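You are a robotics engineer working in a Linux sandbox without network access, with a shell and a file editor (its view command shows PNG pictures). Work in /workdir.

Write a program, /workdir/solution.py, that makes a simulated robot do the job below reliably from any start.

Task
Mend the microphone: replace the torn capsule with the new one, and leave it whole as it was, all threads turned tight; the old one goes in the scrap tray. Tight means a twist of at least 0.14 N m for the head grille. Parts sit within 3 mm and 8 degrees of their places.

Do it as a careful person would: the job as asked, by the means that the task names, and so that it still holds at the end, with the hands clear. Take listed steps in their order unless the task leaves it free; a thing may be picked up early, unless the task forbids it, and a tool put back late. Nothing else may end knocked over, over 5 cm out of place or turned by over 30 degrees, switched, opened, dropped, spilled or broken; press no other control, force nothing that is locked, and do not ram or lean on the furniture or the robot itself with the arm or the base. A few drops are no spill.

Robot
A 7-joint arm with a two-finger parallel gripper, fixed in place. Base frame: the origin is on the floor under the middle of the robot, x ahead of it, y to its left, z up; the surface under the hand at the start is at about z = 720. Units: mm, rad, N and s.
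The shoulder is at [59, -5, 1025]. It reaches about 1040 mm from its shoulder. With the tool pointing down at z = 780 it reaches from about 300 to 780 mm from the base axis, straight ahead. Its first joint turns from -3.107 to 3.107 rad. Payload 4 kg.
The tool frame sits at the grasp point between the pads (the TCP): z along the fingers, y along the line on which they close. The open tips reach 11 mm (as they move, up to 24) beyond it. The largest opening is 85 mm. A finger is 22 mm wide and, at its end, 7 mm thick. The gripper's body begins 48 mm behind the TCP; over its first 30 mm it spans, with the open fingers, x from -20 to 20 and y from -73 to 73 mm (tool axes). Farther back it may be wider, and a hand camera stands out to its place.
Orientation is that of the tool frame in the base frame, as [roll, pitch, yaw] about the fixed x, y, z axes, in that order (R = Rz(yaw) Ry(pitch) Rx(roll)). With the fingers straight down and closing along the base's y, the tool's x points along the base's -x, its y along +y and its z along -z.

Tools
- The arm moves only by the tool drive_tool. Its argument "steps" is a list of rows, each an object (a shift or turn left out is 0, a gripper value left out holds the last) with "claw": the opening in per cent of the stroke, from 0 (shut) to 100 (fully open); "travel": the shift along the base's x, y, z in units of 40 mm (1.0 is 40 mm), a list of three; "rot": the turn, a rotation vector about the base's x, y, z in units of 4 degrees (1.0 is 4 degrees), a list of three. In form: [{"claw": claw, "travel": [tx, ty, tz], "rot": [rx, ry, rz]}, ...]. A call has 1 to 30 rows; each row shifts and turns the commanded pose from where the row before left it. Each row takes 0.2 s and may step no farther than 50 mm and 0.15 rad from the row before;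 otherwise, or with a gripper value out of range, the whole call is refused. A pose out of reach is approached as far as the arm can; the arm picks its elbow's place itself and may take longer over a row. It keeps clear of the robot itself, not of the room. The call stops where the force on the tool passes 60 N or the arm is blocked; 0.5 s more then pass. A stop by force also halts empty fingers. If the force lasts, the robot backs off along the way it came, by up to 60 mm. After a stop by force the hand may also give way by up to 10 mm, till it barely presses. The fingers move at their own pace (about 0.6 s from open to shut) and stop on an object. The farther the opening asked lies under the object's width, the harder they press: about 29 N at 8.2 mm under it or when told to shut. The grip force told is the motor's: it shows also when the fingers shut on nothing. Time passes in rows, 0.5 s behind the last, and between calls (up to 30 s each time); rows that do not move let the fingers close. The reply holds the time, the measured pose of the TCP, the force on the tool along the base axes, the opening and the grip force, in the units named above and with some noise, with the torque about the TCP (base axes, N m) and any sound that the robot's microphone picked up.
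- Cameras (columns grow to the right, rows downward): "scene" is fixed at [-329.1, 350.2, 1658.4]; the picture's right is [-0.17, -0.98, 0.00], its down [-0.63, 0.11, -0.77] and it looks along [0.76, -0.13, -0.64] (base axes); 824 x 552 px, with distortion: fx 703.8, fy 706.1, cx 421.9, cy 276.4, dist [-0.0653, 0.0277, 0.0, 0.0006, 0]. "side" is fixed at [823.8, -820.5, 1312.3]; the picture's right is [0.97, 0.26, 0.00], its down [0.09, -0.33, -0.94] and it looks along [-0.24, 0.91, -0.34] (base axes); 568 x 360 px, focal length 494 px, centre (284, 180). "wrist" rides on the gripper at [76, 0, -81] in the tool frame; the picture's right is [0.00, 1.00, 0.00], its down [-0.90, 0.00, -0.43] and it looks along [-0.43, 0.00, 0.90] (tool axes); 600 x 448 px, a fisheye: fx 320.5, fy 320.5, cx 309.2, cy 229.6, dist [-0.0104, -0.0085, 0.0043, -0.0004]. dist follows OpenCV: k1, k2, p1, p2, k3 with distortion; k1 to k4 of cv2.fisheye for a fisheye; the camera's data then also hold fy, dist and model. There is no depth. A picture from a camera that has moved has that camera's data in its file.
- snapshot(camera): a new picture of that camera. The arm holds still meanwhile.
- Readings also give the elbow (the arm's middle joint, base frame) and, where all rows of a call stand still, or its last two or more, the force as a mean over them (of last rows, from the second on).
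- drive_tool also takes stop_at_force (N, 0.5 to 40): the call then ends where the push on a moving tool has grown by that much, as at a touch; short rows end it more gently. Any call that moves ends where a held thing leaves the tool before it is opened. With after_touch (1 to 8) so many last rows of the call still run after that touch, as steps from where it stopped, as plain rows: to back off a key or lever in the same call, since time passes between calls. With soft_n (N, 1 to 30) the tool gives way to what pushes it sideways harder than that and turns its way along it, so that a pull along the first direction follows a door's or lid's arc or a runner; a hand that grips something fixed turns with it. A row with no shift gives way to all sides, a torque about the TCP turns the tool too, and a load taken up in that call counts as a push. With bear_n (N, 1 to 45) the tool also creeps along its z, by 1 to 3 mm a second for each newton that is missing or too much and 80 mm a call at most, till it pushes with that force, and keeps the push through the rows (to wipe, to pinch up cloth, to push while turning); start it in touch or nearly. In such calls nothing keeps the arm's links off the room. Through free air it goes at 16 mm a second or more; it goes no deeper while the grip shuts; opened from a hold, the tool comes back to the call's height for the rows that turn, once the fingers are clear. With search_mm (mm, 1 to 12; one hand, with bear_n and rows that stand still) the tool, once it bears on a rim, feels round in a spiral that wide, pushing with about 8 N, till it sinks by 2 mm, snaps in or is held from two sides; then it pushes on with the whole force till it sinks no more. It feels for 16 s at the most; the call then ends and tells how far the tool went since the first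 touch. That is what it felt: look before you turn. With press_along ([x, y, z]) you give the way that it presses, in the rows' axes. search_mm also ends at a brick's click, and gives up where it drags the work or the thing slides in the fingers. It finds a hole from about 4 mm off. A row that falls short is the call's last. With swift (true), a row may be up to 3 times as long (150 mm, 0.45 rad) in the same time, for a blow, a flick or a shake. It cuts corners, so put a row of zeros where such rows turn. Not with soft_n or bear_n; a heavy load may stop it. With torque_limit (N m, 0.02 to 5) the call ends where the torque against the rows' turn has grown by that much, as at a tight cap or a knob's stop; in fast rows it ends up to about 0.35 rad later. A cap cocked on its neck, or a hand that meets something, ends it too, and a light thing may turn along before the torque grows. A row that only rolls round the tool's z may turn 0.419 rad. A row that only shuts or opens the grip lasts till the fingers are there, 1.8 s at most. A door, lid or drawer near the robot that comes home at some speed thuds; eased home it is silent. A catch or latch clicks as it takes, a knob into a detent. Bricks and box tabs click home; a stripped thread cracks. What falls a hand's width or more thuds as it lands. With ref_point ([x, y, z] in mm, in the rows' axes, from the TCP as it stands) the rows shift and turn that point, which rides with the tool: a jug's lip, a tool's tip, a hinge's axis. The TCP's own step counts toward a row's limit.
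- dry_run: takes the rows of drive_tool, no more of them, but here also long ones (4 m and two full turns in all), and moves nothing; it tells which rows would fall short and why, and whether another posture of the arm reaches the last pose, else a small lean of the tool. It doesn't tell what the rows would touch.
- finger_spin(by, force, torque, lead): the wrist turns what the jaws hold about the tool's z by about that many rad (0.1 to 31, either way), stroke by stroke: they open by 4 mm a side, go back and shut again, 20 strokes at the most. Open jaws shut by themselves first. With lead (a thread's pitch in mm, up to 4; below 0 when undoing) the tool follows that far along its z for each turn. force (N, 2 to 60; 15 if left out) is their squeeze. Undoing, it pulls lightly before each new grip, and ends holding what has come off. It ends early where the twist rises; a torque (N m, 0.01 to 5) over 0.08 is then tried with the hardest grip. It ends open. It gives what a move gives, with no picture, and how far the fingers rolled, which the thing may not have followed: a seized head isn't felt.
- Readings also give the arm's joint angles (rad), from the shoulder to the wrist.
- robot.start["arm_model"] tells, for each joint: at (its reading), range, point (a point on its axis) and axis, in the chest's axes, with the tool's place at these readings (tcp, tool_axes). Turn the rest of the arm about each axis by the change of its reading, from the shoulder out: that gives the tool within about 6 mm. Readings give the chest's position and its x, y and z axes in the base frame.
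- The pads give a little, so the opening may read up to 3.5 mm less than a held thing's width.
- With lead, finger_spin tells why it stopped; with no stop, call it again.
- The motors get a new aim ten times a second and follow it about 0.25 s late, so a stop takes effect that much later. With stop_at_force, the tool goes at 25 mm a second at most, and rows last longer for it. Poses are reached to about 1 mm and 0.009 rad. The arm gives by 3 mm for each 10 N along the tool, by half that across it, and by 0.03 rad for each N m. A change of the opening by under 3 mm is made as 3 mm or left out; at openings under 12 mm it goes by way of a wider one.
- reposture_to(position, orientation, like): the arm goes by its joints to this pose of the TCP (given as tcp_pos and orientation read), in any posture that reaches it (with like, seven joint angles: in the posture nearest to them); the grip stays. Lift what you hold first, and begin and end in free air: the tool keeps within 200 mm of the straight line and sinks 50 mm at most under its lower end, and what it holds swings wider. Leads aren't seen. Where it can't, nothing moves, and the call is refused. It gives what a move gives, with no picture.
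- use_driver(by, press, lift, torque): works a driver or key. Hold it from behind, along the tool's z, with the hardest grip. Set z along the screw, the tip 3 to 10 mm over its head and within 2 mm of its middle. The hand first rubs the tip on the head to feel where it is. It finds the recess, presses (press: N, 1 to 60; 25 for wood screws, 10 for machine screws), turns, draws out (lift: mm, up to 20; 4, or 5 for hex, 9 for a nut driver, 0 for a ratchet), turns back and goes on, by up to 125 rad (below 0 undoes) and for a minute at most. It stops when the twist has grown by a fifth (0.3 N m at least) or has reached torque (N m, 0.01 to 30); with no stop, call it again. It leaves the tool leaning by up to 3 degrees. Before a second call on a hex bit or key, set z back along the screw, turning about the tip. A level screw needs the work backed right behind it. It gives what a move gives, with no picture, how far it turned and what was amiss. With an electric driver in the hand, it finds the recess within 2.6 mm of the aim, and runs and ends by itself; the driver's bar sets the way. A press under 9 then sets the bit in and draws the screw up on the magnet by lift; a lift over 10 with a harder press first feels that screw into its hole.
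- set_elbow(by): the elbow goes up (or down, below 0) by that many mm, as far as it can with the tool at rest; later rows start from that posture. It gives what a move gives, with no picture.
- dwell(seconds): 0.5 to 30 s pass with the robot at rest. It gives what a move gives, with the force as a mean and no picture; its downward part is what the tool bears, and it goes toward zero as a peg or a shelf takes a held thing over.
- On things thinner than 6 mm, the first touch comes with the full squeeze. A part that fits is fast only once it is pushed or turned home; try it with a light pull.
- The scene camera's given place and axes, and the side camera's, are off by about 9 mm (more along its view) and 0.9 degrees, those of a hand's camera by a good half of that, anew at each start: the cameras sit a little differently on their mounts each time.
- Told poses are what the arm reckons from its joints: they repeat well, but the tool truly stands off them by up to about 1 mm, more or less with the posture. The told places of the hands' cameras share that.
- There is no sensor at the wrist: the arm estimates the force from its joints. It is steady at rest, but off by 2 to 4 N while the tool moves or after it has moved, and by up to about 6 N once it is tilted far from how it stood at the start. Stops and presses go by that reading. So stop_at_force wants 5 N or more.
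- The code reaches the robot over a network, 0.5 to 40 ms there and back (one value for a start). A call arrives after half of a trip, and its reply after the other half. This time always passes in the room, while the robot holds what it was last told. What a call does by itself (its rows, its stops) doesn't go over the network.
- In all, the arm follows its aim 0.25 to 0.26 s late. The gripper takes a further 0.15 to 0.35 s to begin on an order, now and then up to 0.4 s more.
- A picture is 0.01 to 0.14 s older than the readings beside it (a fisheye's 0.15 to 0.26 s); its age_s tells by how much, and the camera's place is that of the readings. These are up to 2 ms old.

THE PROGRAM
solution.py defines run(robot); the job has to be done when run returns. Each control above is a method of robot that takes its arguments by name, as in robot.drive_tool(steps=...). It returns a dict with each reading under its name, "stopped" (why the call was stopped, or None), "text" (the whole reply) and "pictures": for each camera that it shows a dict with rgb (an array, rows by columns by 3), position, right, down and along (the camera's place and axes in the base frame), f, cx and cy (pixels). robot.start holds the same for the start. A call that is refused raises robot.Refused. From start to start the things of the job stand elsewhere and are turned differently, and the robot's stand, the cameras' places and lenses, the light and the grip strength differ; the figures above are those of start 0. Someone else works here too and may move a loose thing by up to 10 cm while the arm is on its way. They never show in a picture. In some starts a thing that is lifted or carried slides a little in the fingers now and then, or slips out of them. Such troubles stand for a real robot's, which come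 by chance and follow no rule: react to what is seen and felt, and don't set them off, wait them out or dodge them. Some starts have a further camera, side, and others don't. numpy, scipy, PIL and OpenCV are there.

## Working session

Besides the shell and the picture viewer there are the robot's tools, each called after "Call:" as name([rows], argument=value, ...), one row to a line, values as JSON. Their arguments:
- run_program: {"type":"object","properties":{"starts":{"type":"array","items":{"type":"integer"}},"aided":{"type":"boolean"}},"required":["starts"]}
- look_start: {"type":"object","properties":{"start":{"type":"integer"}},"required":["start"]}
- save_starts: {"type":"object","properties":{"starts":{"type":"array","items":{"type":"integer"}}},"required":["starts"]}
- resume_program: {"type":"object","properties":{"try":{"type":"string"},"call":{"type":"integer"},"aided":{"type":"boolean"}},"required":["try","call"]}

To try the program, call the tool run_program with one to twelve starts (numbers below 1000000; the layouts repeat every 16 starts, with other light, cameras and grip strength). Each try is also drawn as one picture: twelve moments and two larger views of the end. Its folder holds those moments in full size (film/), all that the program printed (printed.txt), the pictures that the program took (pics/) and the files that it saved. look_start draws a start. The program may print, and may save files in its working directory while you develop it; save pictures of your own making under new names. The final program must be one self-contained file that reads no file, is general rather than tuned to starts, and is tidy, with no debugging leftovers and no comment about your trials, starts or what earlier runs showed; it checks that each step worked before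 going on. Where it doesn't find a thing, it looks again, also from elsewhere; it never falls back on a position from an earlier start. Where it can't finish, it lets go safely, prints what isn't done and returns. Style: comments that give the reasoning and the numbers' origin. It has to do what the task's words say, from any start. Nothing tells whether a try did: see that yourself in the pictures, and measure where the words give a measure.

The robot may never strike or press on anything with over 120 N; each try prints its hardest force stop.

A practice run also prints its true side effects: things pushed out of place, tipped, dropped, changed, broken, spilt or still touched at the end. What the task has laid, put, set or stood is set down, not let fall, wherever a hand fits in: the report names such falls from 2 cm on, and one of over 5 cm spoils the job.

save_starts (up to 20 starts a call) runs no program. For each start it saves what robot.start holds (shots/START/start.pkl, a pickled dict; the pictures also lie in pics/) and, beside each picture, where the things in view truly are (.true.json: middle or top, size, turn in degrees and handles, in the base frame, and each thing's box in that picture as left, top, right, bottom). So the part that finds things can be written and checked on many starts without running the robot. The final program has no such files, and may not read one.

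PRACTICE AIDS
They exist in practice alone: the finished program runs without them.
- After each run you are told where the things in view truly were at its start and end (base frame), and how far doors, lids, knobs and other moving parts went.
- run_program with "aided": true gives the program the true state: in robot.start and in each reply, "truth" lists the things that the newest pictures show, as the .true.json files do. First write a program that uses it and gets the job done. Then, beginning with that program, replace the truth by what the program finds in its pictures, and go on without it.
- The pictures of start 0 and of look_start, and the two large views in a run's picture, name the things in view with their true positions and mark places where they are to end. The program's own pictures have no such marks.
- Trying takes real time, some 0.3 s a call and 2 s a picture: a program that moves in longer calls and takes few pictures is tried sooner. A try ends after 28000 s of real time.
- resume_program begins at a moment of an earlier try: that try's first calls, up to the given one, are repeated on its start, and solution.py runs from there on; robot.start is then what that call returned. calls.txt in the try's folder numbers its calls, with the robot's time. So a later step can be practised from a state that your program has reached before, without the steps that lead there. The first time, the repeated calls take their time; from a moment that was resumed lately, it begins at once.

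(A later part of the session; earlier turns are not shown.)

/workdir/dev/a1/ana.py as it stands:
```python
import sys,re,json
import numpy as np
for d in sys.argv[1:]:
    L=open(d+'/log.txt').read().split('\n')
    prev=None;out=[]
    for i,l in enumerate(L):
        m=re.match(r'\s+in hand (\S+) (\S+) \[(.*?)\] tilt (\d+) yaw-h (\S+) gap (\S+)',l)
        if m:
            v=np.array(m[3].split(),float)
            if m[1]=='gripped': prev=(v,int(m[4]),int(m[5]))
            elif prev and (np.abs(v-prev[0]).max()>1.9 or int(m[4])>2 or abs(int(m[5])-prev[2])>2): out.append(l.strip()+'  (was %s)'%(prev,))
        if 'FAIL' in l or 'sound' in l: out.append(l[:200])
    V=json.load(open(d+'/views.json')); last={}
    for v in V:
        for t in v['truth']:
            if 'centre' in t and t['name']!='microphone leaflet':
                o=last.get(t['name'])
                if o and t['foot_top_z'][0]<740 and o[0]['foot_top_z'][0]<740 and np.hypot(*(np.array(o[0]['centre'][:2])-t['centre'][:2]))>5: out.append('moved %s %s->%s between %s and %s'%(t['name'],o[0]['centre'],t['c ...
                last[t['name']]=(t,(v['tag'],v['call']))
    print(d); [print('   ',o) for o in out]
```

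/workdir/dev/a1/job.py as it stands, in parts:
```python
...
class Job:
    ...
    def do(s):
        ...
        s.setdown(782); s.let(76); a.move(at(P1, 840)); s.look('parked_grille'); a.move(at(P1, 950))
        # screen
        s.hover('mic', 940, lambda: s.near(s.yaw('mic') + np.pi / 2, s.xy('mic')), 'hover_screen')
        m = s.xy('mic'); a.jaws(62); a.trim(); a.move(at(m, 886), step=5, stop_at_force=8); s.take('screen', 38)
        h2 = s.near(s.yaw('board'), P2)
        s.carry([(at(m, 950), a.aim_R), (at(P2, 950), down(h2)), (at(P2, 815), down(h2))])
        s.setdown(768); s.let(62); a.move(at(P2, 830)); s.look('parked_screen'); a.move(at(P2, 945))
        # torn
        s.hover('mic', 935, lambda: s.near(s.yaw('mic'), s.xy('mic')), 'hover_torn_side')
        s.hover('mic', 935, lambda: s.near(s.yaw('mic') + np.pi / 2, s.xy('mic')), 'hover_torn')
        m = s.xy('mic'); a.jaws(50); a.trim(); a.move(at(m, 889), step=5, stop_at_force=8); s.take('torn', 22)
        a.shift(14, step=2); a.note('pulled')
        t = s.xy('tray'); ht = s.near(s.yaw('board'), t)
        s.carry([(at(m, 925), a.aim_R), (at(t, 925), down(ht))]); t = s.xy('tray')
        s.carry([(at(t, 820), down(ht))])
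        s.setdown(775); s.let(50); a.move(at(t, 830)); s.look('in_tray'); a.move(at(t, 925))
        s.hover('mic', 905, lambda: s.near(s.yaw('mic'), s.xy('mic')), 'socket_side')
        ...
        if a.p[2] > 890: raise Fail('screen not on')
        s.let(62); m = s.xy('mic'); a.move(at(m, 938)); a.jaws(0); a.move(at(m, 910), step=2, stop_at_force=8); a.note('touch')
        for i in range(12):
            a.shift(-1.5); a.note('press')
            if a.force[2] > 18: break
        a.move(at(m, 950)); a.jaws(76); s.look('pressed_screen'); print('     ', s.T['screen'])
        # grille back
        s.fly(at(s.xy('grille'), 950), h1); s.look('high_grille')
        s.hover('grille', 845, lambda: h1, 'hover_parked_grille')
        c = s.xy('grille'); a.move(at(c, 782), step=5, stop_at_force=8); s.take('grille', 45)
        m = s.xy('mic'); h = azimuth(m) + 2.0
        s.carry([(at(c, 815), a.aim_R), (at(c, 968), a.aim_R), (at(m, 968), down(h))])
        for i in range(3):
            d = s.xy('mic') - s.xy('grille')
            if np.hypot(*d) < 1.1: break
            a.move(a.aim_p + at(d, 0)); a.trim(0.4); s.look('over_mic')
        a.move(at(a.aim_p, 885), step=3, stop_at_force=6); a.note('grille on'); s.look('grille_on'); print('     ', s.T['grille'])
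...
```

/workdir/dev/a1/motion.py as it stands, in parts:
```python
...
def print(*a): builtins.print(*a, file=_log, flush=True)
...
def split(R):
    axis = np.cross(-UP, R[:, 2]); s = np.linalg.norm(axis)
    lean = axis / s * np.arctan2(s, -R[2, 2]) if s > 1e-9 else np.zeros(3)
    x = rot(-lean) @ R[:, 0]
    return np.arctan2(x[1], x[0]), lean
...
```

Call:
run_program(starts=[10,18,19,20,21,22,23,24,25,26,27,28], aided=true)

```text
start 10: the program ran to its end; ended at 226 s after 141 calls; force stops 0; side effects: mic capsule is still touched; picture: runs/025_start10/film.png
truly, at the start (base frame, mm): capsule middle [759.0, 38.0, 761.0], turned -45.0 degrees; head grille middle [674.0, 165.0, 875.0], turned -45.0 degrees; scrap tray top [575.0, 328.0, 736.0], turned -45.0 degrees
truly, at the end (base frame, mm): capsule middle [673.0, 166.0, 880.0], turned -45.0 degrees; pop screen middle [611.0, 31.0, 758.0], turned -135.0 degrees; head grille middle [509.0, 154.0, 768.0], turned 77.0 degrees; torn capsule middle [575.0, 328.0, 759.0], turned -135.0 degrees; scrap tray top [575.0, 328.0, 736.0], turned -45.0 degrees; announcer microphone middle [674.0, 165.0, 795.0], turned -45.0 degrees; blue work board middle [653.0, 144.0, 733.0], turned -45.0 degrees; scrap tray middle [575.0, 328.0, 743.0], turned -45.0 degrees; microphone leaflet middle [900.0, 330.0, 853.0], turned -42.0 degrees; red synthesiser plug middle [993.0, -87.0, 727.0], turned -45.0 degrees
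FAIL not in
{'name': 'capsule', 'centre': [673.0, 166.0, 880.0], 'size': [32.0, 12.0, 46.0], 'yaw': -45.0, 'tilt': 6, 'foot_top_z': [856.0, 905.0]}

start 18: the program ran to its end; ended at 436 s after 252 calls; force stops 0; side effects: none; picture: runs/025_start18/film.png
truly, at the start (base frame, mm): capsule middle [794.0, 73.0, 761.0], turned -45.0 degrees; head grille middle [709.0, 200.0, 875.0], turned -45.0 degrees; scrap tray top [610.0, 363.0, 736.0], turned -45.0 degrees
truly, at the end (base frame, mm): capsule middle [709.0, 200.0, 873.0], turned -46.0 degrees; head grille middle [709.0, 200.0, 875.0], turned -107.0 degrees; torn capsule middle [611.0, 363.0, 759.0], turned -135.0 degrees; scrap tray top [611.0, 363.0, 736.0], turned -45.0 degrees; announcer microphone middle [709.0, 200.0, 795.0], turned -46.0 degrees; blue work board middle [688.0, 179.0, 733.0], turned -45.0 degrees; scrap tray middle [611.0, 363.0, 743.0], turned -45.0 degrees; microphone leaflet middle [950.0, 311.0, 853.0], turned -45.0 degrees
     MOVED screen [645.0, 66.0, 758.0] -135.0 -> [676.0, 8.0, 758.0] -135.0 0
DONE

start 19: the program ran to its end; ended at 432 s after 253 calls; force stops 0; side effects: none; picture: runs/025_start19/film.png
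truly, at the start (base frame, mm): capsule middle [653.0, 73.0, 761.0], turned -45.0 degrees; head grille middle [568.0, 200.0, 875.0], turned -45.0 degrees; scrap tray top [469.0, 363.0, 736.0], turned -45.0 degrees; announcer microphone middle [568.0, 200.0, 795.0], turned -45.0 degrees
truly, at the end (base frame, mm): capsule middle [568.0, 200.0, 873.0], turned -46.0 degrees; head grille middle [568.0, 200.0, 875.0], turned -119.0 degrees; torn capsule middle [469.0, 364.0, 759.0], turned -135.0 degrees; scrap tray top [469.0, 363.0, 736.0], turned -45.0 degrees; announcer microphone middle [568.0, 200.0, 795.0], turned -45.0 degrees; blue work board middle [547.0, 179.0, 733.0], turned -45.0 degrees; scrap tray middle [469.0, 363.0, 743.0], turned -45.0 degrees; microphone leaflet middle [755.0, 491.0, 853.0], turned -27.0 degrees
DONE

start 20: the program ran to its end; ended at 423 s after 244 calls; force stops 0; side effects: none; picture: runs/025_start20/film.png
truly, at the start (base frame, mm): capsule middle [759.0, -33.0, 761.0], turned -45.0 degrees; head grille middle [674.0, 94.0, 875.0], turned -45.0 degrees; scrap tray top [575.0, 257.0, 736.0], turned -45.0 degrees
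truly, at the end (base frame, mm): capsule middle [674.0, 94.0, 873.0], turned -45.0 degrees; head grille middle [674.0, 94.0, 875.0], turned -108.0 degrees; torn capsule middle [576.0, 257.0, 759.0], turned -135.0 degrees; scrap tray top [575.0, 257.0, 736.0], turned -45.0 degrees; announcer microphone middle [674.0, 94.0, 795.0], turned -45.0 degrees; blue work board middle [653.0, 73.0, 733.0], turned -45.0 degrees; scrap tray middle [575.0, 257.0, 743.0], turned -45.0 degrees; microphone leaflet middle [951.0, 239.0, 853.0], turned -52.0 degrees
DONE

start 21: the program ran to its end; ended at 239 s after 146 calls; force stops 0; side effects: mic capsule is still touched; picture: runs/025_start21/film.png
truly, at the start (base frame, mm): capsule middle [463.0, -460.0, 761.0], turned -90.0 degrees; head grille middle [493.0, -310.0, 875.0], turned -90.0 degrees; scrap tray top [538.0, -125.0, 736.0], turned -90.0 degrees; announcer microphone middle [493.0, -310.0, 795.0], turned -90.0 degrees
truly, at the end (base frame, mm): capsule middle [493.0, -310.0, 880.0], turned -90.0 degrees; pop screen middle [353.0, -361.0, 758.0], turned 180.0 degrees; head grille middle [368.0, -199.0, 768.0], turned 36.0 degrees; torn capsule middle [539.0, -125.0, 759.0], turned -180.0 degrees; scrap tray top [538.0, -125.0, 736.0], turned -90.0 degrees; announcer microphone middle [493.0, -310.0, 795.0], turned -90.0 degrees; blue work board middle [463.0, -310.0, 733.0], turned -90.0 degrees; scrap tray middle [538.0, -125.0, 743.0], turned -90.0 degrees; microphone leaflet middle [817.0, -315.0, 853.0], turned -98.0 degrees; red synthesiser plug middle [541.0, -714.0, 727.0], turned -90.0 degrees
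FAIL not in
{'name': 'capsule', 'centre': [493.0, -310.0, 880.0], 'size': [32.0, 12.0, 46.0], 'yaw': -90.0, 'tilt': 8, 'foot_top_z': [855.0, 905.0]}

start 22: the program ran to its end; ended at 456 s after 275 calls; force stops 0; side effects: none; picture: runs/025_start22/film.png
truly, at the start (base frame, mm): capsule middle [723.0, 2.0, 761.0], turned -45.0 degrees; head grille middle [638.0, 130.0, 875.0], turned -45.0 degrees; scrap tray top [539.0, 292.0, 736.0], turned -45.0 degrees
truly, at the end (base frame, mm): capsule middle [639.0, 130.0, 873.0], turned -47.0 degrees; head grille middle [639.0, 130.0, 875.0], turned -111.0 degrees; torn capsule middle [541.0, 292.0, 759.0], turned -135.0 degrees; scrap tray top [540.0, 293.0, 736.0], turned -45.0 degrees; announcer microphone middle [639.0, 130.0, 795.0], turned -46.0 degrees; blue work board middle [617.0, 109.0, 733.0], turned -45.0 degrees; scrap tray middle [540.0, 293.0, 743.0], turned -45.0 degrees; microphone leaflet middle [902.0, 335.0, 853.0], turned -51.0 degrees
DONE

start 23: the program ran to its end; ended at 432 s after 250 calls; force stops 0; side effects: none; picture: runs/025_start23/film.png
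truly, at the start (base frame, mm): capsule middle [723.0, 73.0, 761.0], turned -45.0 degrees; head grille middle [638.0, 200.0, 875.0], turned -45.0 degrees; scrap tray top [539.0, 363.0, 736.0], turned -45.0 degrees
truly, at the end (base frame, mm): capsule middle [639.0, 200.0, 873.0], turned -46.0 degrees; head grille middle [639.0, 200.0, 875.0], turned -114.0 degrees; torn capsule middle [540.0, 363.0, 759.0], turned -135.0 degrees; scrap tray top [540.0, 363.0, 736.0], turned -45.0 degrees; announcer microphone middle [639.0, 200.0, 795.0], turned -45.0 degrees; blue work board middle [617.0, 179.0, 733.0], turned -45.0 degrees; microphone leaflet middle [782.0, 424.0, 853.0], turned -45.0 degrees; scrap tray middle [540.0, 363.0, 743.0], turned -45.0 degrees
DONE

start 24: the program ran to its end; ended at 460 s after 273 calls; force stops 0; side effects: none; picture: runs/025_start24/film.png
truly, at the start (base frame, mm): capsule middle [688.0, 179.0, 761.0], turned -45.0 degrees; head grille middle [603.0, 306.0, 875.0], turned -45.0 degrees; scrap tray top [504.0, 469.0, 736.0], turned -45.0 degrees
truly, at the end (base frame, mm): capsule middle [603.0, 306.0, 873.0], turned -45.0 degrees; head grille middle [603.0, 306.0, 875.0], turned -110.0 degrees; torn capsule middle [505.0, 469.0, 759.0], turned 45.0 degrees; scrap tray top [504.0, 469.0, 736.0], turned -45.0 degrees; announcer microphone middle [603.0, 306.0, 795.0], turned -45.0 degrees; blue work board middle [582.0, 285.0, 733.0], turned -45.0 degrees; scrap tray middle [504.0, 469.0, 743.0], turned -45.0 degrees; microphone leaflet middle [844.0, 457.0, 853.0], turned -49.0 degrees
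DONE

start 25: the program ran to its end; ended at 231 s after 143 calls; force stops 0; side effects: mic capsule is still touched; picture: runs/025_start25/film.png
truly, at the start (base frame, mm): capsule middle [723.0, 214.0, 761.0], turned -45.0 degrees; head grille middle [638.0, 342.0, 875.0], turned -45.0 degrees; scrap tray top [539.0, 504.0, 736.0], turned -45.0 degrees
truly, at the end (base frame, mm): capsule middle [638.0, 343.0, 881.0], turned -45.0 degrees; pop screen middle [575.0, 207.0, 758.0], turned -141.0 degrees; head grille middle [473.0, 330.0, 768.0], turned 60.0 degrees; torn capsule middle [540.0, 504.0, 759.0], turned 45.0 degrees; scrap tray top [540.0, 505.0, 736.0], turned -45.0 degrees; announcer microphone middle [638.0, 342.0, 795.0], turned -45.0 degrees; blue work board middle [617.0, 320.0, 733.0], turned -45.0 degrees; scrap tray middle [540.0, 505.0, 743.0], turned -45.0 degrees; microphone leaflet middle [819.0, 583.0, 853.0], turned -54.0 degrees; red synthesiser plug middle [958.0, 90.0, 727.0], turned -45.0 degrees
FAIL not in
{'name': 'capsule', 'centre': [638.0, 343.0, 881.0], 'size': [32.0, 12.0, 46.0], 'yaw': -45.0, 'tilt': 6, 'foot_top_z': [856.0, 905.0]}

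start 26: the program ran to its end; ended at 433 s after 243 calls; force stops 0; side effects: none; picture: runs/025_start26/film.png
truly, at the start (base frame, mm): capsule middle [759.0, 38.0, 761.0], turned -45.0 degrees; head grille middle [674.0, 165.0, 875.0], turned -45.0 degrees; scrap tray top [575.0, 328.0, 736.0], turned -45.0 degrees
truly, at the end (base frame, mm): capsule middle [674.0, 165.0, 873.0], turned -45.0 degrees; head grille middle [674.0, 165.0, 875.0], turned -104.0 degrees; torn capsule middle [575.0, 327.0, 759.0], turned -135.0 degrees; scrap tray top [575.0, 328.0, 736.0], turned -45.0 degrees; announcer microphone middle [674.0, 165.0, 795.0], turned -45.0 degrees; blue work board middle [653.0, 144.0, 733.0], turned -45.0 degrees; scrap tray middle [575.0, 328.0, 743.0], turned -45.0 degrees; microphone leaflet middle [900.0, 330.0, 853.0], turned -42.0 degrees
DONE

start 27: the program ran to its end; ended at 447 s after 266 calls; force stops 0; side effects: none; picture: runs/025_start27/film.png
truly, at the start (base frame, mm): capsule middle [653.0, 73.0, 761.0], turned -45.0 degrees; head grille middle [568.0, 200.0, 875.0], turned -45.0 degrees; scrap tray top [469.0, 363.0, 736.0], turned -45.0 degrees; announcer microphone middle [568.0, 200.0, 795.0], turned -45.0 degrees; blue work board middle [547.0, 179.0, 733.0], turned -45.0 degrees
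truly, at the end (base frame, mm): capsule middle [568.0, 200.0, 873.0], turned -45.0 degrees; head grille middle [568.0, 200.0, 875.0], turned -112.0 degrees; torn capsule middle [470.0, 362.0, 759.0], turned -135.0 degrees; scrap tray top [469.0, 363.0, 736.0], turned -45.0 degrees; announcer microphone middle [568.0, 200.0, 795.0], turned -45.0 degrees; blue work board middle [547.0, 179.0, 733.0], turned -45.0 degrees; scrap tray middle [469.0, 363.0, 743.0], turned -45.0 degrees; microphone leaflet middle [826.0, 411.0, 853.0], turned -31.0 degrees
     MOVED screen [504.0, 66.0, 758.0] -135.0 -> [562.0, 31.0, 758.0] -134.0 0
DONE

start 28: the program ran to its end; ended at 429 s after 257 calls; force stops 0; side effects: none; picture: runs/025_start28/film.png
truly, at the start (base frame, mm): capsule middle [688.0, 108.0, 761.0], turned -45.0 degrees; head grille middle [603.0, 235.0, 875.0], turned -45.0 degrees; scrap tray top [504.0, 398.0, 736.0], turned -45.0 degrees; announcer microphone middle [603.0, 235.0, 795.0], turned -45.0 degrees; blue work board middle [582.0, 214.0, 733.0], turned -45.0 degrees
truly, at the end (base frame, mm): capsule middle [603.0, 235.0, 873.0], turned -45.0 degrees; head grille middle [603.0, 235.0, 875.0], turned -110.0 degrees; torn capsule middle [506.0, 398.0, 759.0], turned -135.0 degrees; scrap tray top [504.0, 398.0, 736.0], turned -45.0 degrees; announcer microphone middle [603.0, 235.0, 795.0], turned -45.0 degrees; blue work board middle [582.0, 214.0, 733.0], turned -45.0 degrees; scrap tray middle [504.0, 398.0, 743.0], turned -45.0 degrees; microphone leaflet middle [864.0, 397.0, 853.0], turned -41.0 degrees
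DONE
```

```bash
cd /workdir; python3 dev/a1/ana.py runs/025_* | cut -c1-140 | awk '!/in hand/ || !seen[$4 prev]++ {print} /^runs/ {prev=$1}'
```

```text
runs/025_start10
    in hand carry new [ 0.1 -0.9 15.8] tilt 6 yaw-h -90 gap 31.5  (was (array([-0.2, -0.7, 16.4]), 0, -90))
    FAIL not in
runs/025_start18
    in hand carry new [-1.8  0.3 16.6] tilt 4 yaw-h -90 gap 31.6  (was (array([-2.1, -0.2, 16.9]), 0, -90))
    moved pop screen [645.0, 66.0, 758.0]->[676.0, 8.0, 758.0] between ('high_screen', 165) and ('hover_parked_screen', 169)
runs/025_start19
    in hand carry screen [0.2 0.4 8.6] tilt 0 yaw-h -96 gap 42.0  (was (array([-0.5, -0.3,  8.9]), 0, -90))
    in hand carry grille [ 2.5 -0.  16.7] tilt 0 yaw-h 105 gap 52.4  (was (array([-0. ,  0.3, 14.9]), 0, 112))
runs/025_start20
runs/025_start21
    in hand carry new [-0.5 -1.2 14.9] tilt 8 yaw-h -90 gap 31.4  (was (array([-0.7, -1. , 16.4]), 0, -90))
    FAIL not in
runs/025_start22
runs/025_start23
runs/025_start24
runs/025_start25
    in hand carry screen [ 0.1 -0.4  8.7] tilt 0 yaw-h -96 gap 42.0  (was (array([-0.1, -0.3,  9.5]), 0, -90))
    in hand carry new [ 1.3 -0.9 14.9] tilt 6 yaw-h -90 gap 31.6  (was (array([ 0.6,  0.2, 16. ]), 0, -90))
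    FAIL not in
runs/025_start26
    in hand carry grille [-0.4  0.4 13.7] tilt 0 yaw-h 128 gap 54.0  (was (array([-0.3,  0.3, 13. ]), 0, 122))
runs/025_start27
    moved pop screen [504.0, 66.0, 758.0]->[562.0, 31.0, 758.0] between ('high_screen', 177) and ('hover_parked_screen', 180)
runs/025_start28
```

```bash
cd /workdir; for n in 10 21 25; do grep -E "in hand .* new" runs/025_start$n/log.txt | cut -c13-100; echo; done; grep -E "in hand .* (grille|screen)" runs/025_start19/log.txt | cut -c13-100; grep -h retry runs/025*/log.txt | grep grille; python3 - <<'EOF'
import json,glob
for n in (21,):
    V=json.load(open(f'/workdir/runs/025_start{n}/views.json'))
    print([(v['tag'],v['call']) for v in V if v['call']>120])
EOF
```

```text
 gripped new [-0.2 -0.7 16.4] tilt 0 yaw-h -90 gap 31.5
 lifted new [-0.3  0.3 16.5] tilt 0 yaw-h -90 gap 31.5
 carry new [-0.1  0.2 16.1] tilt 2 yaw-h -90 gap 31.5
 carry new [ 0.1 -0.9 15.8] tilt 6 yaw-h -90 gap 31.5
 over_socket new [-0.1 -1.3 15.8] tilt 6 yaw-h -90 gap 31.5
 inserted new [-0.3 -1.5 16. ] tilt 6 yaw-h -90 gap 31.5

 gripped new [-0.7 -1.  16.4] tilt 0 yaw-h -90 gap 31.7
 lifted new [-0.7 -0.6 15.7] tilt 0 yaw-h -90 gap 31.7
 carry new [-0.5 -1.2 14.9] tilt 8 yaw-h -90 gap 31.4
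 carry new [-0.9 -1.6 15.4] tilt 8 yaw-h -90 gap 31.4
 over_socket new [-0.9 -2.3 15.3] tilt 8 yaw-h -90 gap 31.4
 over_socket new [-1. -2. 15.] tilt 8 yaw-h -90 gap 31.4
 inserted new [-0.8 -1.9 15.5] tilt 8 yaw-h -90 gap 31.4

 gripped new [ 0.6  0.2 16. ] tilt 0 yaw-h -90 gap 31.6
 lifted new [ 1.  -0.4 15.9] tilt 0 yaw-h -90 gap 31.6
 carry new [ 1.5  0.  15.6] tilt 1 yaw-h -90 gap 31.6
 carry new [ 1.3 -0.9 14.9] tilt 6 yaw-h -90 gap 31.6
 over_socket new [ 1.  -0.5 14.8] tilt 6 yaw-h -90 gap 31.6
 inserted new [ 0.9 -0.8 14.9] tilt 6 yaw-h -90 gap 31.6

 gripped grille [-0.3 -0.1 13.5] tilt 0 yaw-h 112 gap 54.1
 carry grille [-0.1 -0.7 14. ] tilt 0 yaw-h 112 gap 54.1
 carry grille [-0.2  0.  14.2] tilt 0 yaw-h 112 gap 54.1
 carry grille [ 0.2  0.2 13.4] tilt 0 yaw-h 112 gap 54.1
 before_set grille [-0.2 -0.5 14. ] tilt 0 yaw-h 112 gap 54.1
 set grille [ 0.4 -0.2 14. ] tilt 0 yaw-h 112 gap 54.1
 gripped screen [0.3 0.4 9.3] tilt 0 yaw-h -90 gap 42.3
 carry screen [0.  0.1 9.1] tilt 0 yaw-h -90 gap 42.3
 carry screen [0.5 0.2 9.1] tilt 0 yaw-h -90 gap 42.3
 carry screen [ 0.7 -0.4  9.4] tilt 0 yaw-h -90 gap 42.3
 before_set screen [ 0.8 -0.1  9.8] tilt 0 yaw-h -90 gap 42.3
 set screen [ 0.4  0.7 10.1] tilt 0 yaw-h -90 gap 42.3
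 gripped screen [-0.5 -0.3  8.9] tilt 0 yaw-h -90 gap 42.3
 carry screen [-0.5  0.1  8.8] tilt 1 yaw-h -90 gap 42.3
 carry screen [0.2 0.4 8.6] tilt 0 yaw-h -96 gap 42.0
 carry screen [-0.2  0.5  9.1] tilt 0 yaw-h -96 gap 42.0
 over_mic screen [-0.2  0.3  8.5] tilt 1 yaw-h -96 gap 42.0
 over_mic screen [-0.7  0.8  8.5] tilt 1 yaw-h -96 gap 42.0
 screen_on screen [-0.3  0.1  8.6] tilt 1 yaw-h -96 gap 42.0
 gripped grille [-0.   0.3 14.9] tilt 0 yaw-h 112 gap 54.1
 carry grille [ 0.1 -0.1 15. ] tilt 0 yaw-h 112 gap 54.1
 carry grille [ 2.5 -0.  16.7] tilt 0 yaw-h 105 gap 52.4
 carry grille [ 1.8  0.2 16.4] tilt 0 yaw-h 105 gap 52.4
 grille_on grille [ 1.7 -0.6 16.5] tilt 0 yaw-h 105 gap 52.4
[('socket', 121), ('hover_new_high', 123), ('hover_new', 125), ('gripped', 133), ('lifted', 135), ('carry', 137), ('carry', 139), ('over_socket', 142), ('over_socket', 144), ('inserted', 146)]
```

```bash
cd /workdir; cat > dev/data.py <<'EOF'
import json,glob,os
import numpy as np
from PIL import Image
from scipy.spatial.transform import Rotation
SHORT = {'capsule': 'new', 'torn capsule': 'torn', 'pop screen': 'screen', 'head grille': 'grille', 'announcer microphone': 'mic', 'scrap tray': 'tray', 'blue work board': 'board'}
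def runs(pat='runs/02[0-9]_*'):
    return [d for d in sorted(glob.glob('/workdir/'+pat)) if os.path.exists(d+'/views.json')]
def load(d, tags=None):
    out=[]
    for v in json.load(open(d+'/views.json')):
        if tags and v['tag'] not in tags: continue
        f='%s/pics/%03d_%s'%(d,v['call'],v['cam'])
        if not os.path.exists(f+'.png'): continue
        c=json.load(open(f+'.json'))
        c={k:(np.array(x) if isinstance(x,list) else x) for k,x in c.items()}
        c['rgb']=np.array(Image.open(f+'.png').convert('RGB'))
        v['pic']=c; v['file']=f+'.png'; v['p']=np.array(v['p']); v['R']=Rotation.from_euler('xyz',v['o']).as_matrix()
        v['T']={SHORT[t['name']]:t for t in v.get('truth',[]) if t['name'] in SHORT and 'centre' in t}
        out.append(v)
    return out
def sheet(ims, cols, out='/workdir/v/a.png', labels=None):
    import cv2
    h=max(i.shape[0] for i in ims); w=max(i.shape[1] for i in ims)
    M=np.zeros((h*((len(ims)+cols-1)//cols),w*cols,3),np.uint8)
    for k,i in enumerate(ims):
        i=np.ascontiguousarray(i if i.ndim==3 else np.dstack([i]*3)).astype(np.uint8)
        if labels: cv2.putText(i,labels[k],(3,12),0,0.4,(0,255,0),1)
        M[k//cols*h:k//cols*h+i.shape[0],k%cols*w:k%cols*w+i.shape[1]]=i
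    Image.fromarray(M).save(out)
EOF
cat runs/025_start22/pics/003_wrist.json | tr -d ' \n' | cut -c1-500; echo; python3 - <<'EOF'
import sys; sys.path.insert(0,'/workdir/dev')
from data import *
import cv2
R=runs(); print(len(R))
ims=[];L=[]
for d in R[:24]:
    v=load(d,['survey'])[1]; ims.append(cv2.resize(v['pic']['rgb'],None,fx=.5,fy=.5,interpolation=cv2.INTER_AREA)); L.append(d[-12:])
sheet(ims,6,labels=L)
EOF
```

```text
{"position":[591.1,192.4,1071.0],"right":[0.7959,0.6054,0.0061],"down":[0.5435,-0.7189,0.4334],"along":[0.2668,-0.3416,-0.9012],"f":320.5,"cx":309.2,"cy":229.6,"fy":320.5,"dist":[-0.0104,-0.0085,0.0043,-0.0004],"model":"fisheye","age_s":0.245}

29Traceback (most recent call last):
  File "<stdin>", line 7, in <module>
IndexError: list index out of range
```

View /workdir/v/a.png

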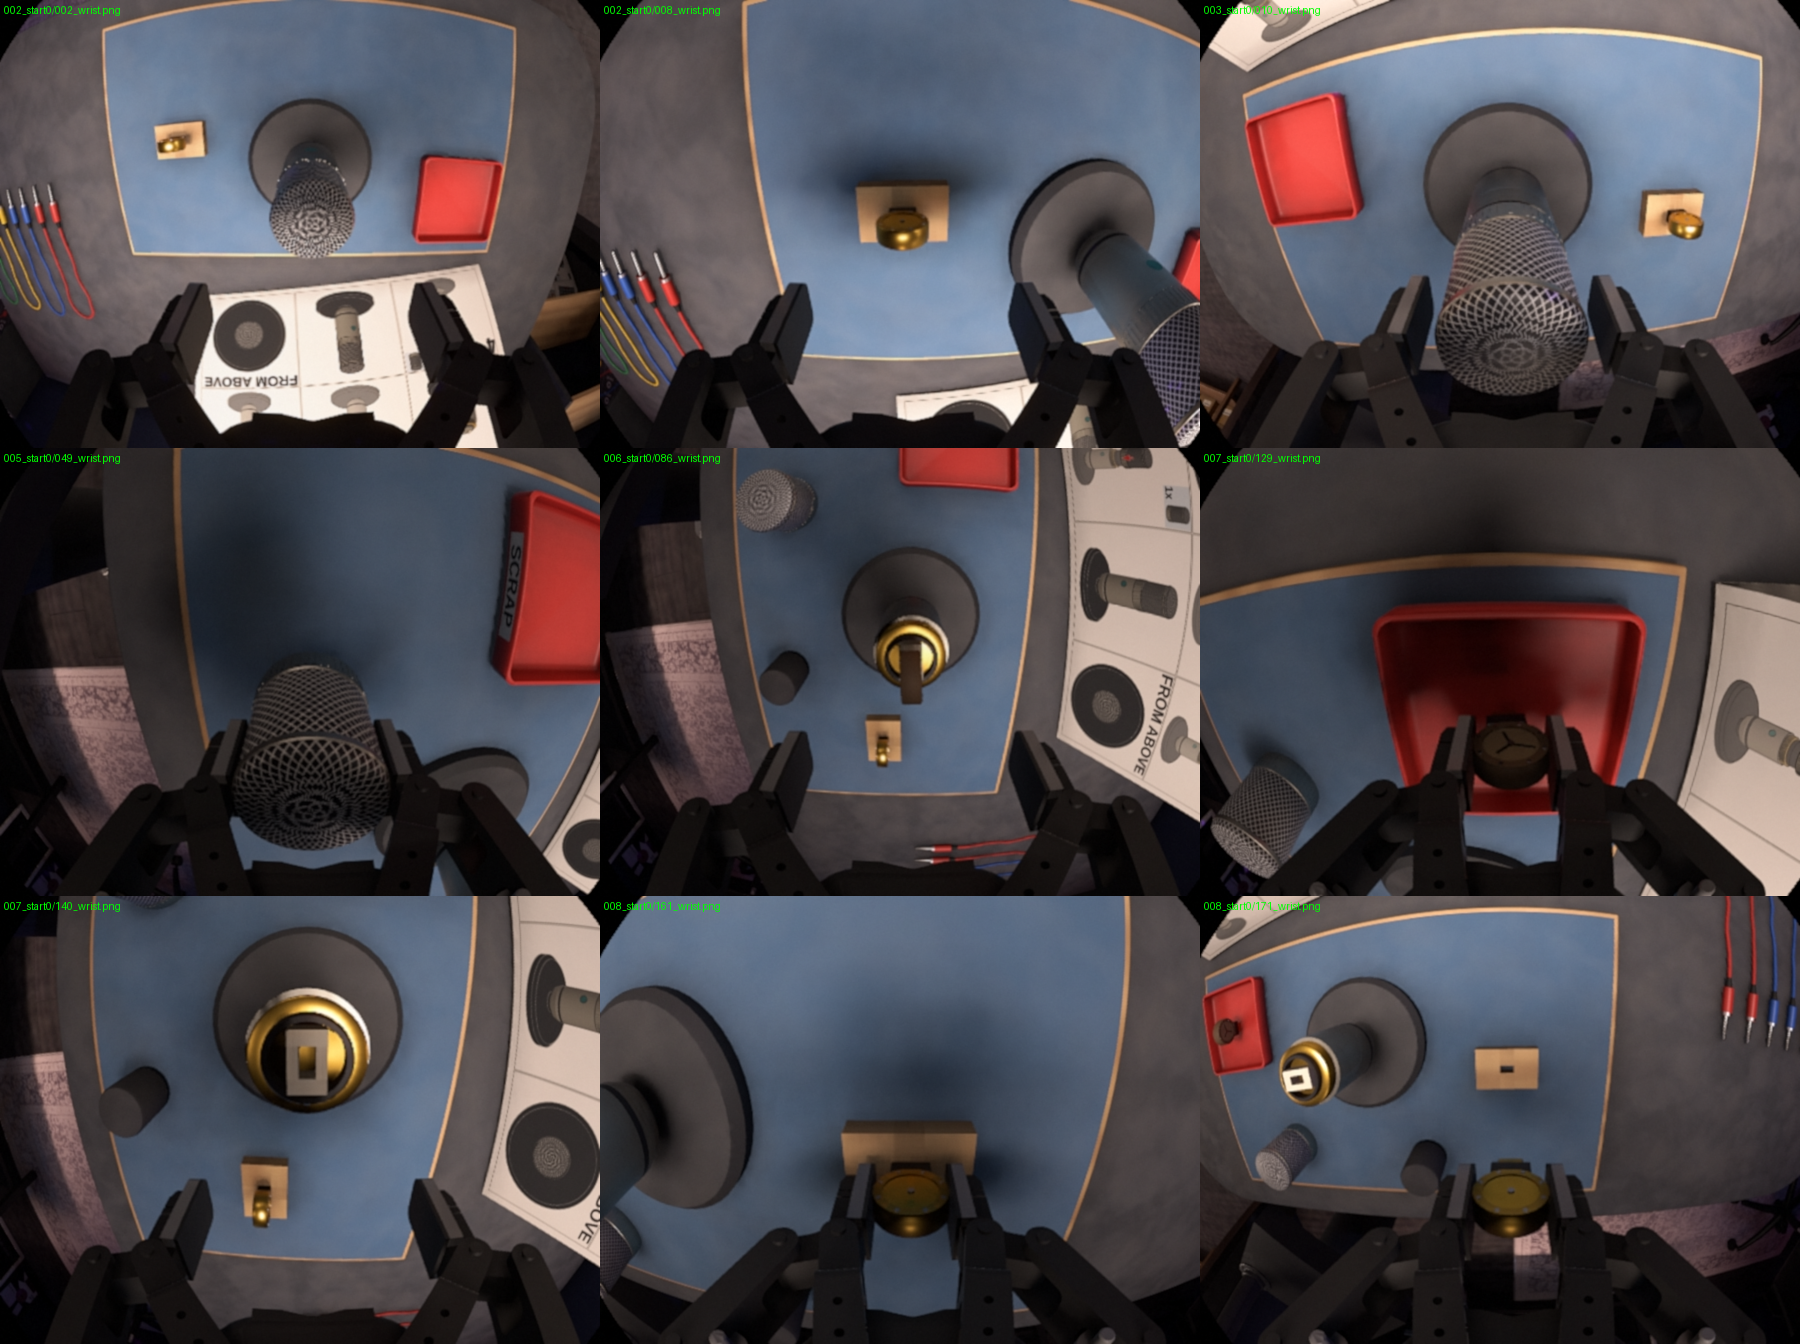

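```bash
cd /workdir; for d in runs/02[0-5]_*; do echo -n "$d $(ls $d/pics 2>/dev/null| grep -c png) $(python3 -c "import json;print(len(json.load(open('$d/views.json'))))" 2>/dev/null); "; done; echo; ls runs/025_start22/pics | grep png | tr '\n' ' '; python3 -c "
import json;print([v['call'] for v in json.load(open('runs/025_start22/views.json'))])"; ls runs/024_start11/pics | grep png | tr '\n' ' '
```

```text
runs/020_start1 65 62; runs/021_start1 3 ; runs/022_start2 3 ; runs/022_start3 67 64; runs/022_start4 3 ; runs/022_start5 3 ; runs/022_start6 63 60; runs/022_start7 3 ; runs/023_start2 64 61; runs/023_start4 65 62; runs/023_start5 64 61; runs/023_start7 64 61; runs/023_start8 65 62; runs/023_start9 64 61; runs/024_start10 12 9; runs/024_start11 65 62; runs/024_start12 62 59; runs/024_start13 65 62; runs/024_start14 66 63; runs/024_start15 63 60; runs/024_start16 64 61; runs/024_start17 65 62; runs/025_start10 43 40; runs/025_start18 64 61; runs/025_start19 65 62; runs/025_start20 63 60; runs/025_start21 44 41; runs/025_start22 66 63; runs/025_start23 64 61; runs/025_start24 66 63; runs/025_start25 43 40; runs/025_start26 63 60; runs/025_start27 65 62; runs/025_start28 63 60; 
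000_scene.png 000_side.png 000_wrist.png 003_wrist.png 007_wrist.png 009_wrist.png 012_wrist.png 014_wrist.png 024_wrist.png 081_wrist.png 083_wrist.png 086_wrist.png 088_wrist.png 090_wrist.png 092_wrist.png 096_wrist.png 099_wrist.png 105_wrist.png 107_wrist.png 109_wrist.png 111_wrist.png 114_wrist.png 116_wrist.png 119_wrist.png 124_wrist.png 126_wrist.png 131_wrist.png 134_wrist.png 136_wrist.png 138_wrist.png 140_wrist.png 143_wrist.png 146_wrist.png 150_wrist.png 153_wrist.png 155_wrist.png 157_wrist.png 166_wrist.png 168_wrist.png 170_wrist.png 172_wrist.png 174_wrist.png 176_wrist.png 181_wrist.png 198_wrist.png 200_wrist.png 205_wrist.png 208_wrist.png 210_wrist.png 212_wrist.png 214_wrist.png 221_wrist.png 226_wrist.png 228_wrist.png 247_wrist.png 250_wrist.png 252_wrist.png 255_wrist.png 258_wrist.png 260_wrist.png 262_wrist.png 268_wrist.png 271_wrist.png 308_wrist.png 311_wrist.png 313_wrist.png [3, 6, 8, 10, 12, 20, 64, 66, 68, 70, 72, 74, 77, 80, 85, 87, 89, 91, 93, 95, 98, 102, 104, 108, 111, 113, 115, 117, 119, 122, 126, 128, 130, 132, 140, 142, 144, 146, 148, 150, 154, 170, 172, 176, 179, 181, 183, 185, 191, 196, 198, 215, 218, 220, 223, 225, 227, 229, 235, 237, 270, 273, 275]
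000_scene.png 000_side.png 000_wrist.png 003_wrist.png 006_wrist.png 008_wrist.png 011_wrist.png 013_wrist.png 018_wrist.png 059_wrist.png 061_wrist.png 064_wrist.png 066_wrist.png 068_wrist.png 070_wrist.png 074_wrist.png 077_wrist.png 083_wrist.png 086_wrist.png 088_wrist.png 090_wrist.png 092_wrist.png 095_wrist.png 098_wrist.png 101_wrist.png 104_wrist.png 108_wrist.png 112_wrist.png 114_wrist.png 116_wrist.png 118_wrist.png 121_wrist.png 124_wrist.png 127_wrist.png 130_wrist.png 132_wrist.png 134_wrist.png 141_wrist.png 143_wrist.png 145_wrist.png 147_wrist.png 149_wrist.png 151_wrist.png 156_wrist.png 173_wrist.png 176_wrist.png 179_wrist.png 182_wrist.png 184_wrist.png 186_wrist.png 189_wrist.png 195_wrist.png 198_wrist.png 201_wrist.png 218_wrist.png 220_wrist.png 222_wrist.png 226_wrist.png 228_wrist.png 230_wrist.png 232_wrist.png 235_wrist.png 271_wrist.png 275_wrist.png 277_wrist.png 
```

```bash
cd /workdir; python3 - <<'EOF'
s=open('dev/data.py').read()
s=s.replace("""    for v in json.load(open(d+'/views.json')):
        if tags and v['tag'] not in tags: continue
        f='%s/pics/%03d_%s'%(d,v['call'],v['cam'])
""","""    files=sorted((f[:-4] for f in glob.glob(d+'/pics/*.png') if not os.path.basename(f).startswith('000_')),key=lambda f:int(os.path.basename(f).split('_')[0]))
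    for v,f in zip(json.load(open(d+'/views.json')),files):
        if tags and v['tag'] not in tags: continue
""")
open('dev/data.py','w').write(s)
import sys; sys.path.insert(0,'/workdir/dev')
from data import *
import cv2
R=runs(); print(len(R))
ims=[];L=[]
for d in R[:29:1][:24]:
    v=load(d,['survey'])[1]; ims.append(cv2.resize(v['pic']['rgb'],None,fx=.5,fy=.5,interpolation=cv2.INTER_AREA)); L.append(d[-12:])
sheet(ims,6,labels=L)
EOF
```

```text
29
```

View /workdir/v/a.png

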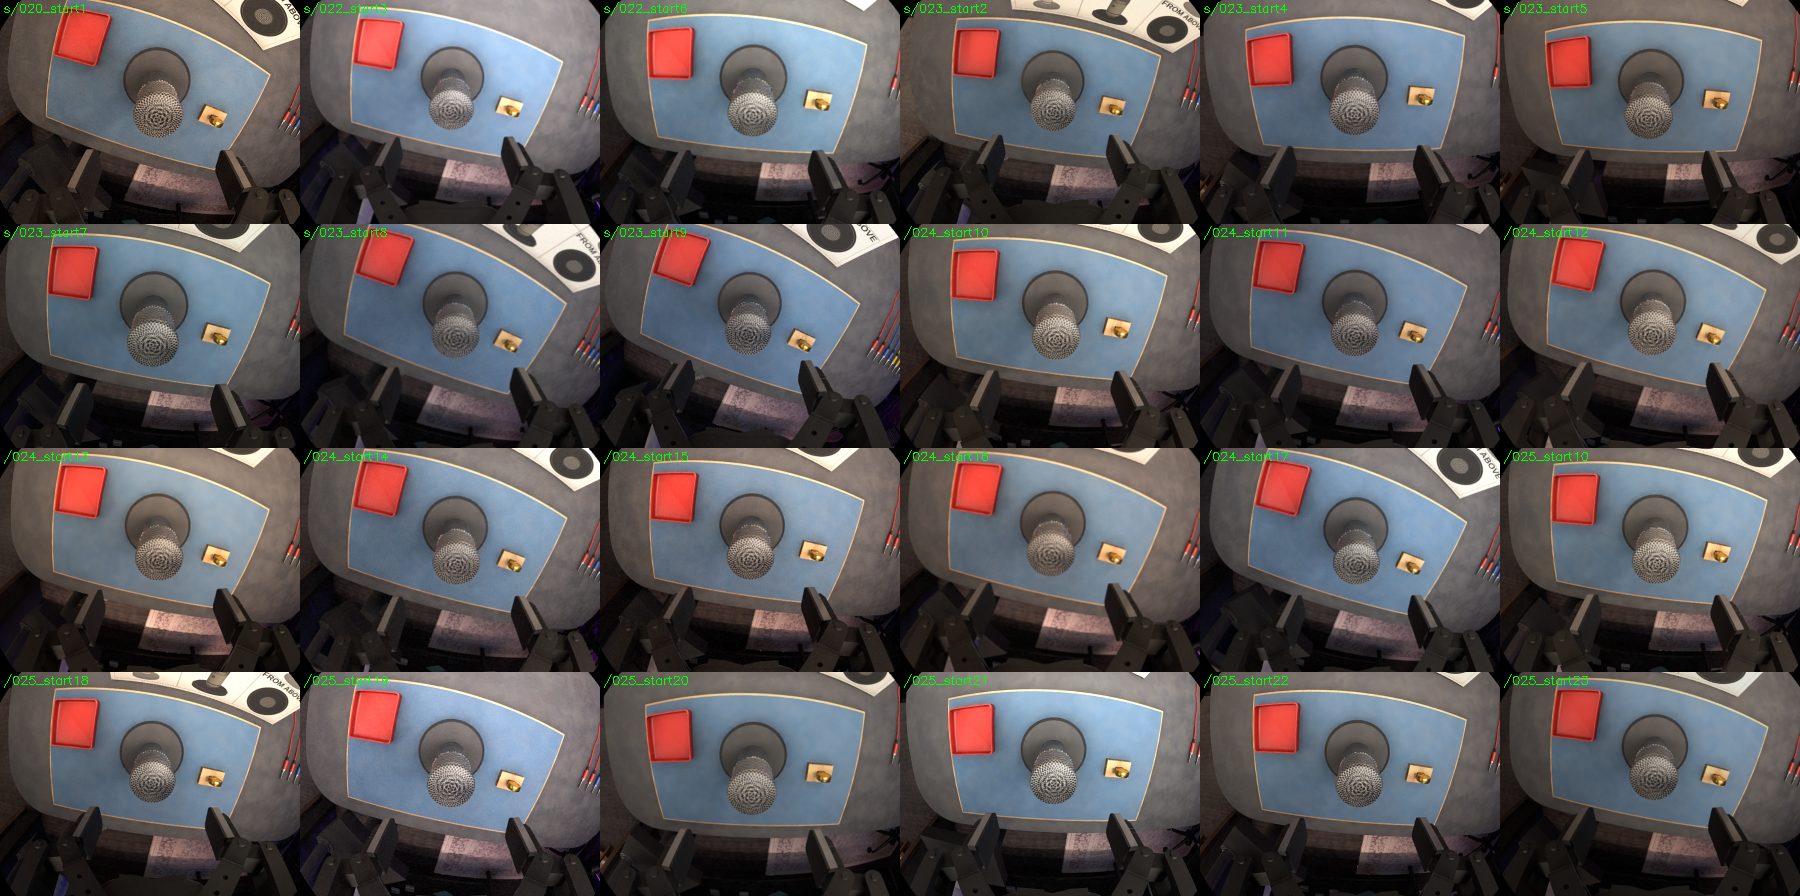

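```bash
cd /workdir; python3 - <<'EOF'
import sys; sys.path.insert(0,'/workdir/dev')
from data import *
import cv2
V=load('/workdir/runs/024_start14')
print([(i,v['tag'],int(v['p'][2])) for i,v in enumerate(V)])
def ch(im):
    f=im.astype(np.float32); f=cv2.GaussianBlur(f,(0,0),.8)
    return np.clip((f[...,2]-f[...,0])/(f[...,2]+12)*400+40,0,255)
sel=[v for v in V if v['tag'] in('hover_parked_screen','hover_parked_grille','over_socket','hover_torn')]
tags=[v['tag'] for v in V]
i=tags.index('over_mic'); j=len(tags)-1-tags[::-1].index('over_mic')
sel=[V[tags.index('hover_torn')],V[tags.index('hover_parked_screen')],V[tags.index('hover_parked_grille')],V[tags.index('lifted')+1],V[tags.index('over_socket')],V[tags.index('screen_on')-3],V[tags.index('screen_on')-1],V[tags.index('grille_on')-4],V[tags.index('grille_on')-1]]
ims=[v['pic']['rgb'][60:420,160:460] for v in sel]
sheet(ims[:6]+[ch(i) for i in ims[:6]]+ims[6:]+[ch(i) for i in ims[6:]],6,labels=[v['tag'] for v in sel[:6]]*2+[v['tag'] for v in sel[6:]]*2)
EOF
```

```text
[(0, 'survey', 989), (1, 'survey', 989), (2, 'survey', 989), (3, 'survey', 989), (4, 'hover_grille', 945), (5, 'at_grille', 887), (6, 'gripped', 896), (7, 'carry', 967), (8, 'carry', 968), (9, 'carry', 829), (10, 'before_set', 793), (11, 'set', 782), (12, 'parked_grille', 840), (13, 'hover_screen', 939), (14, 'gripped', 886), (15, 'carry', 950), (16, 'carry', 950), (17, 'carry', 814), (18, 'before_set', 780), (19, 'set', 768), (20, 'parked_screen', 830), (21, 'hover_torn_side', 934), (22, 'hover_torn', 934), (23, 'gripped', 889), (24, 'carry', 925), (25, 'carry', 924), (26, 'carry', 819), (27, 'before_set', 786), (28, 'set', 774), (29, 'in_tray', 830), (30, 'socket_side', 905), (31, 'socket', 904), (32, 'hover_new_high', 904), (33, 'hover_new', 820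), (34, 'gripped', 777), (35, 'lifted', 791), (36, 'carry', 915), (37, 'carry', 915), (38, 'over_socket', 904), (39, 'inserted', 890), (40, 'over_new', 929), (41, 'pressed', 934), (42, 'high_screen', 945), (43, 'hover_parked_screen', 825), (44, 'gripped', 767), (45, 'carry', 799), (46, 'carry', 950), (47, 'carry', 949), (48, 'screen_on', 886), (49, 'pressed_screen', 949), (50, 'high_grille', 950), (51, 'hover_parked_grille', 845), (52, 'gripped', 782), (53, 'carry', 816), (54, 'carry', 969), (55, 'carry', 968), (56, 'over_mic', 967), (57, 'over_mic', 968), (58, 'over_mic', 968), (59, 'grille_on', 894), (60, 'tight', 887), (61, 'end', 944), (62, 'end', 999)]
```

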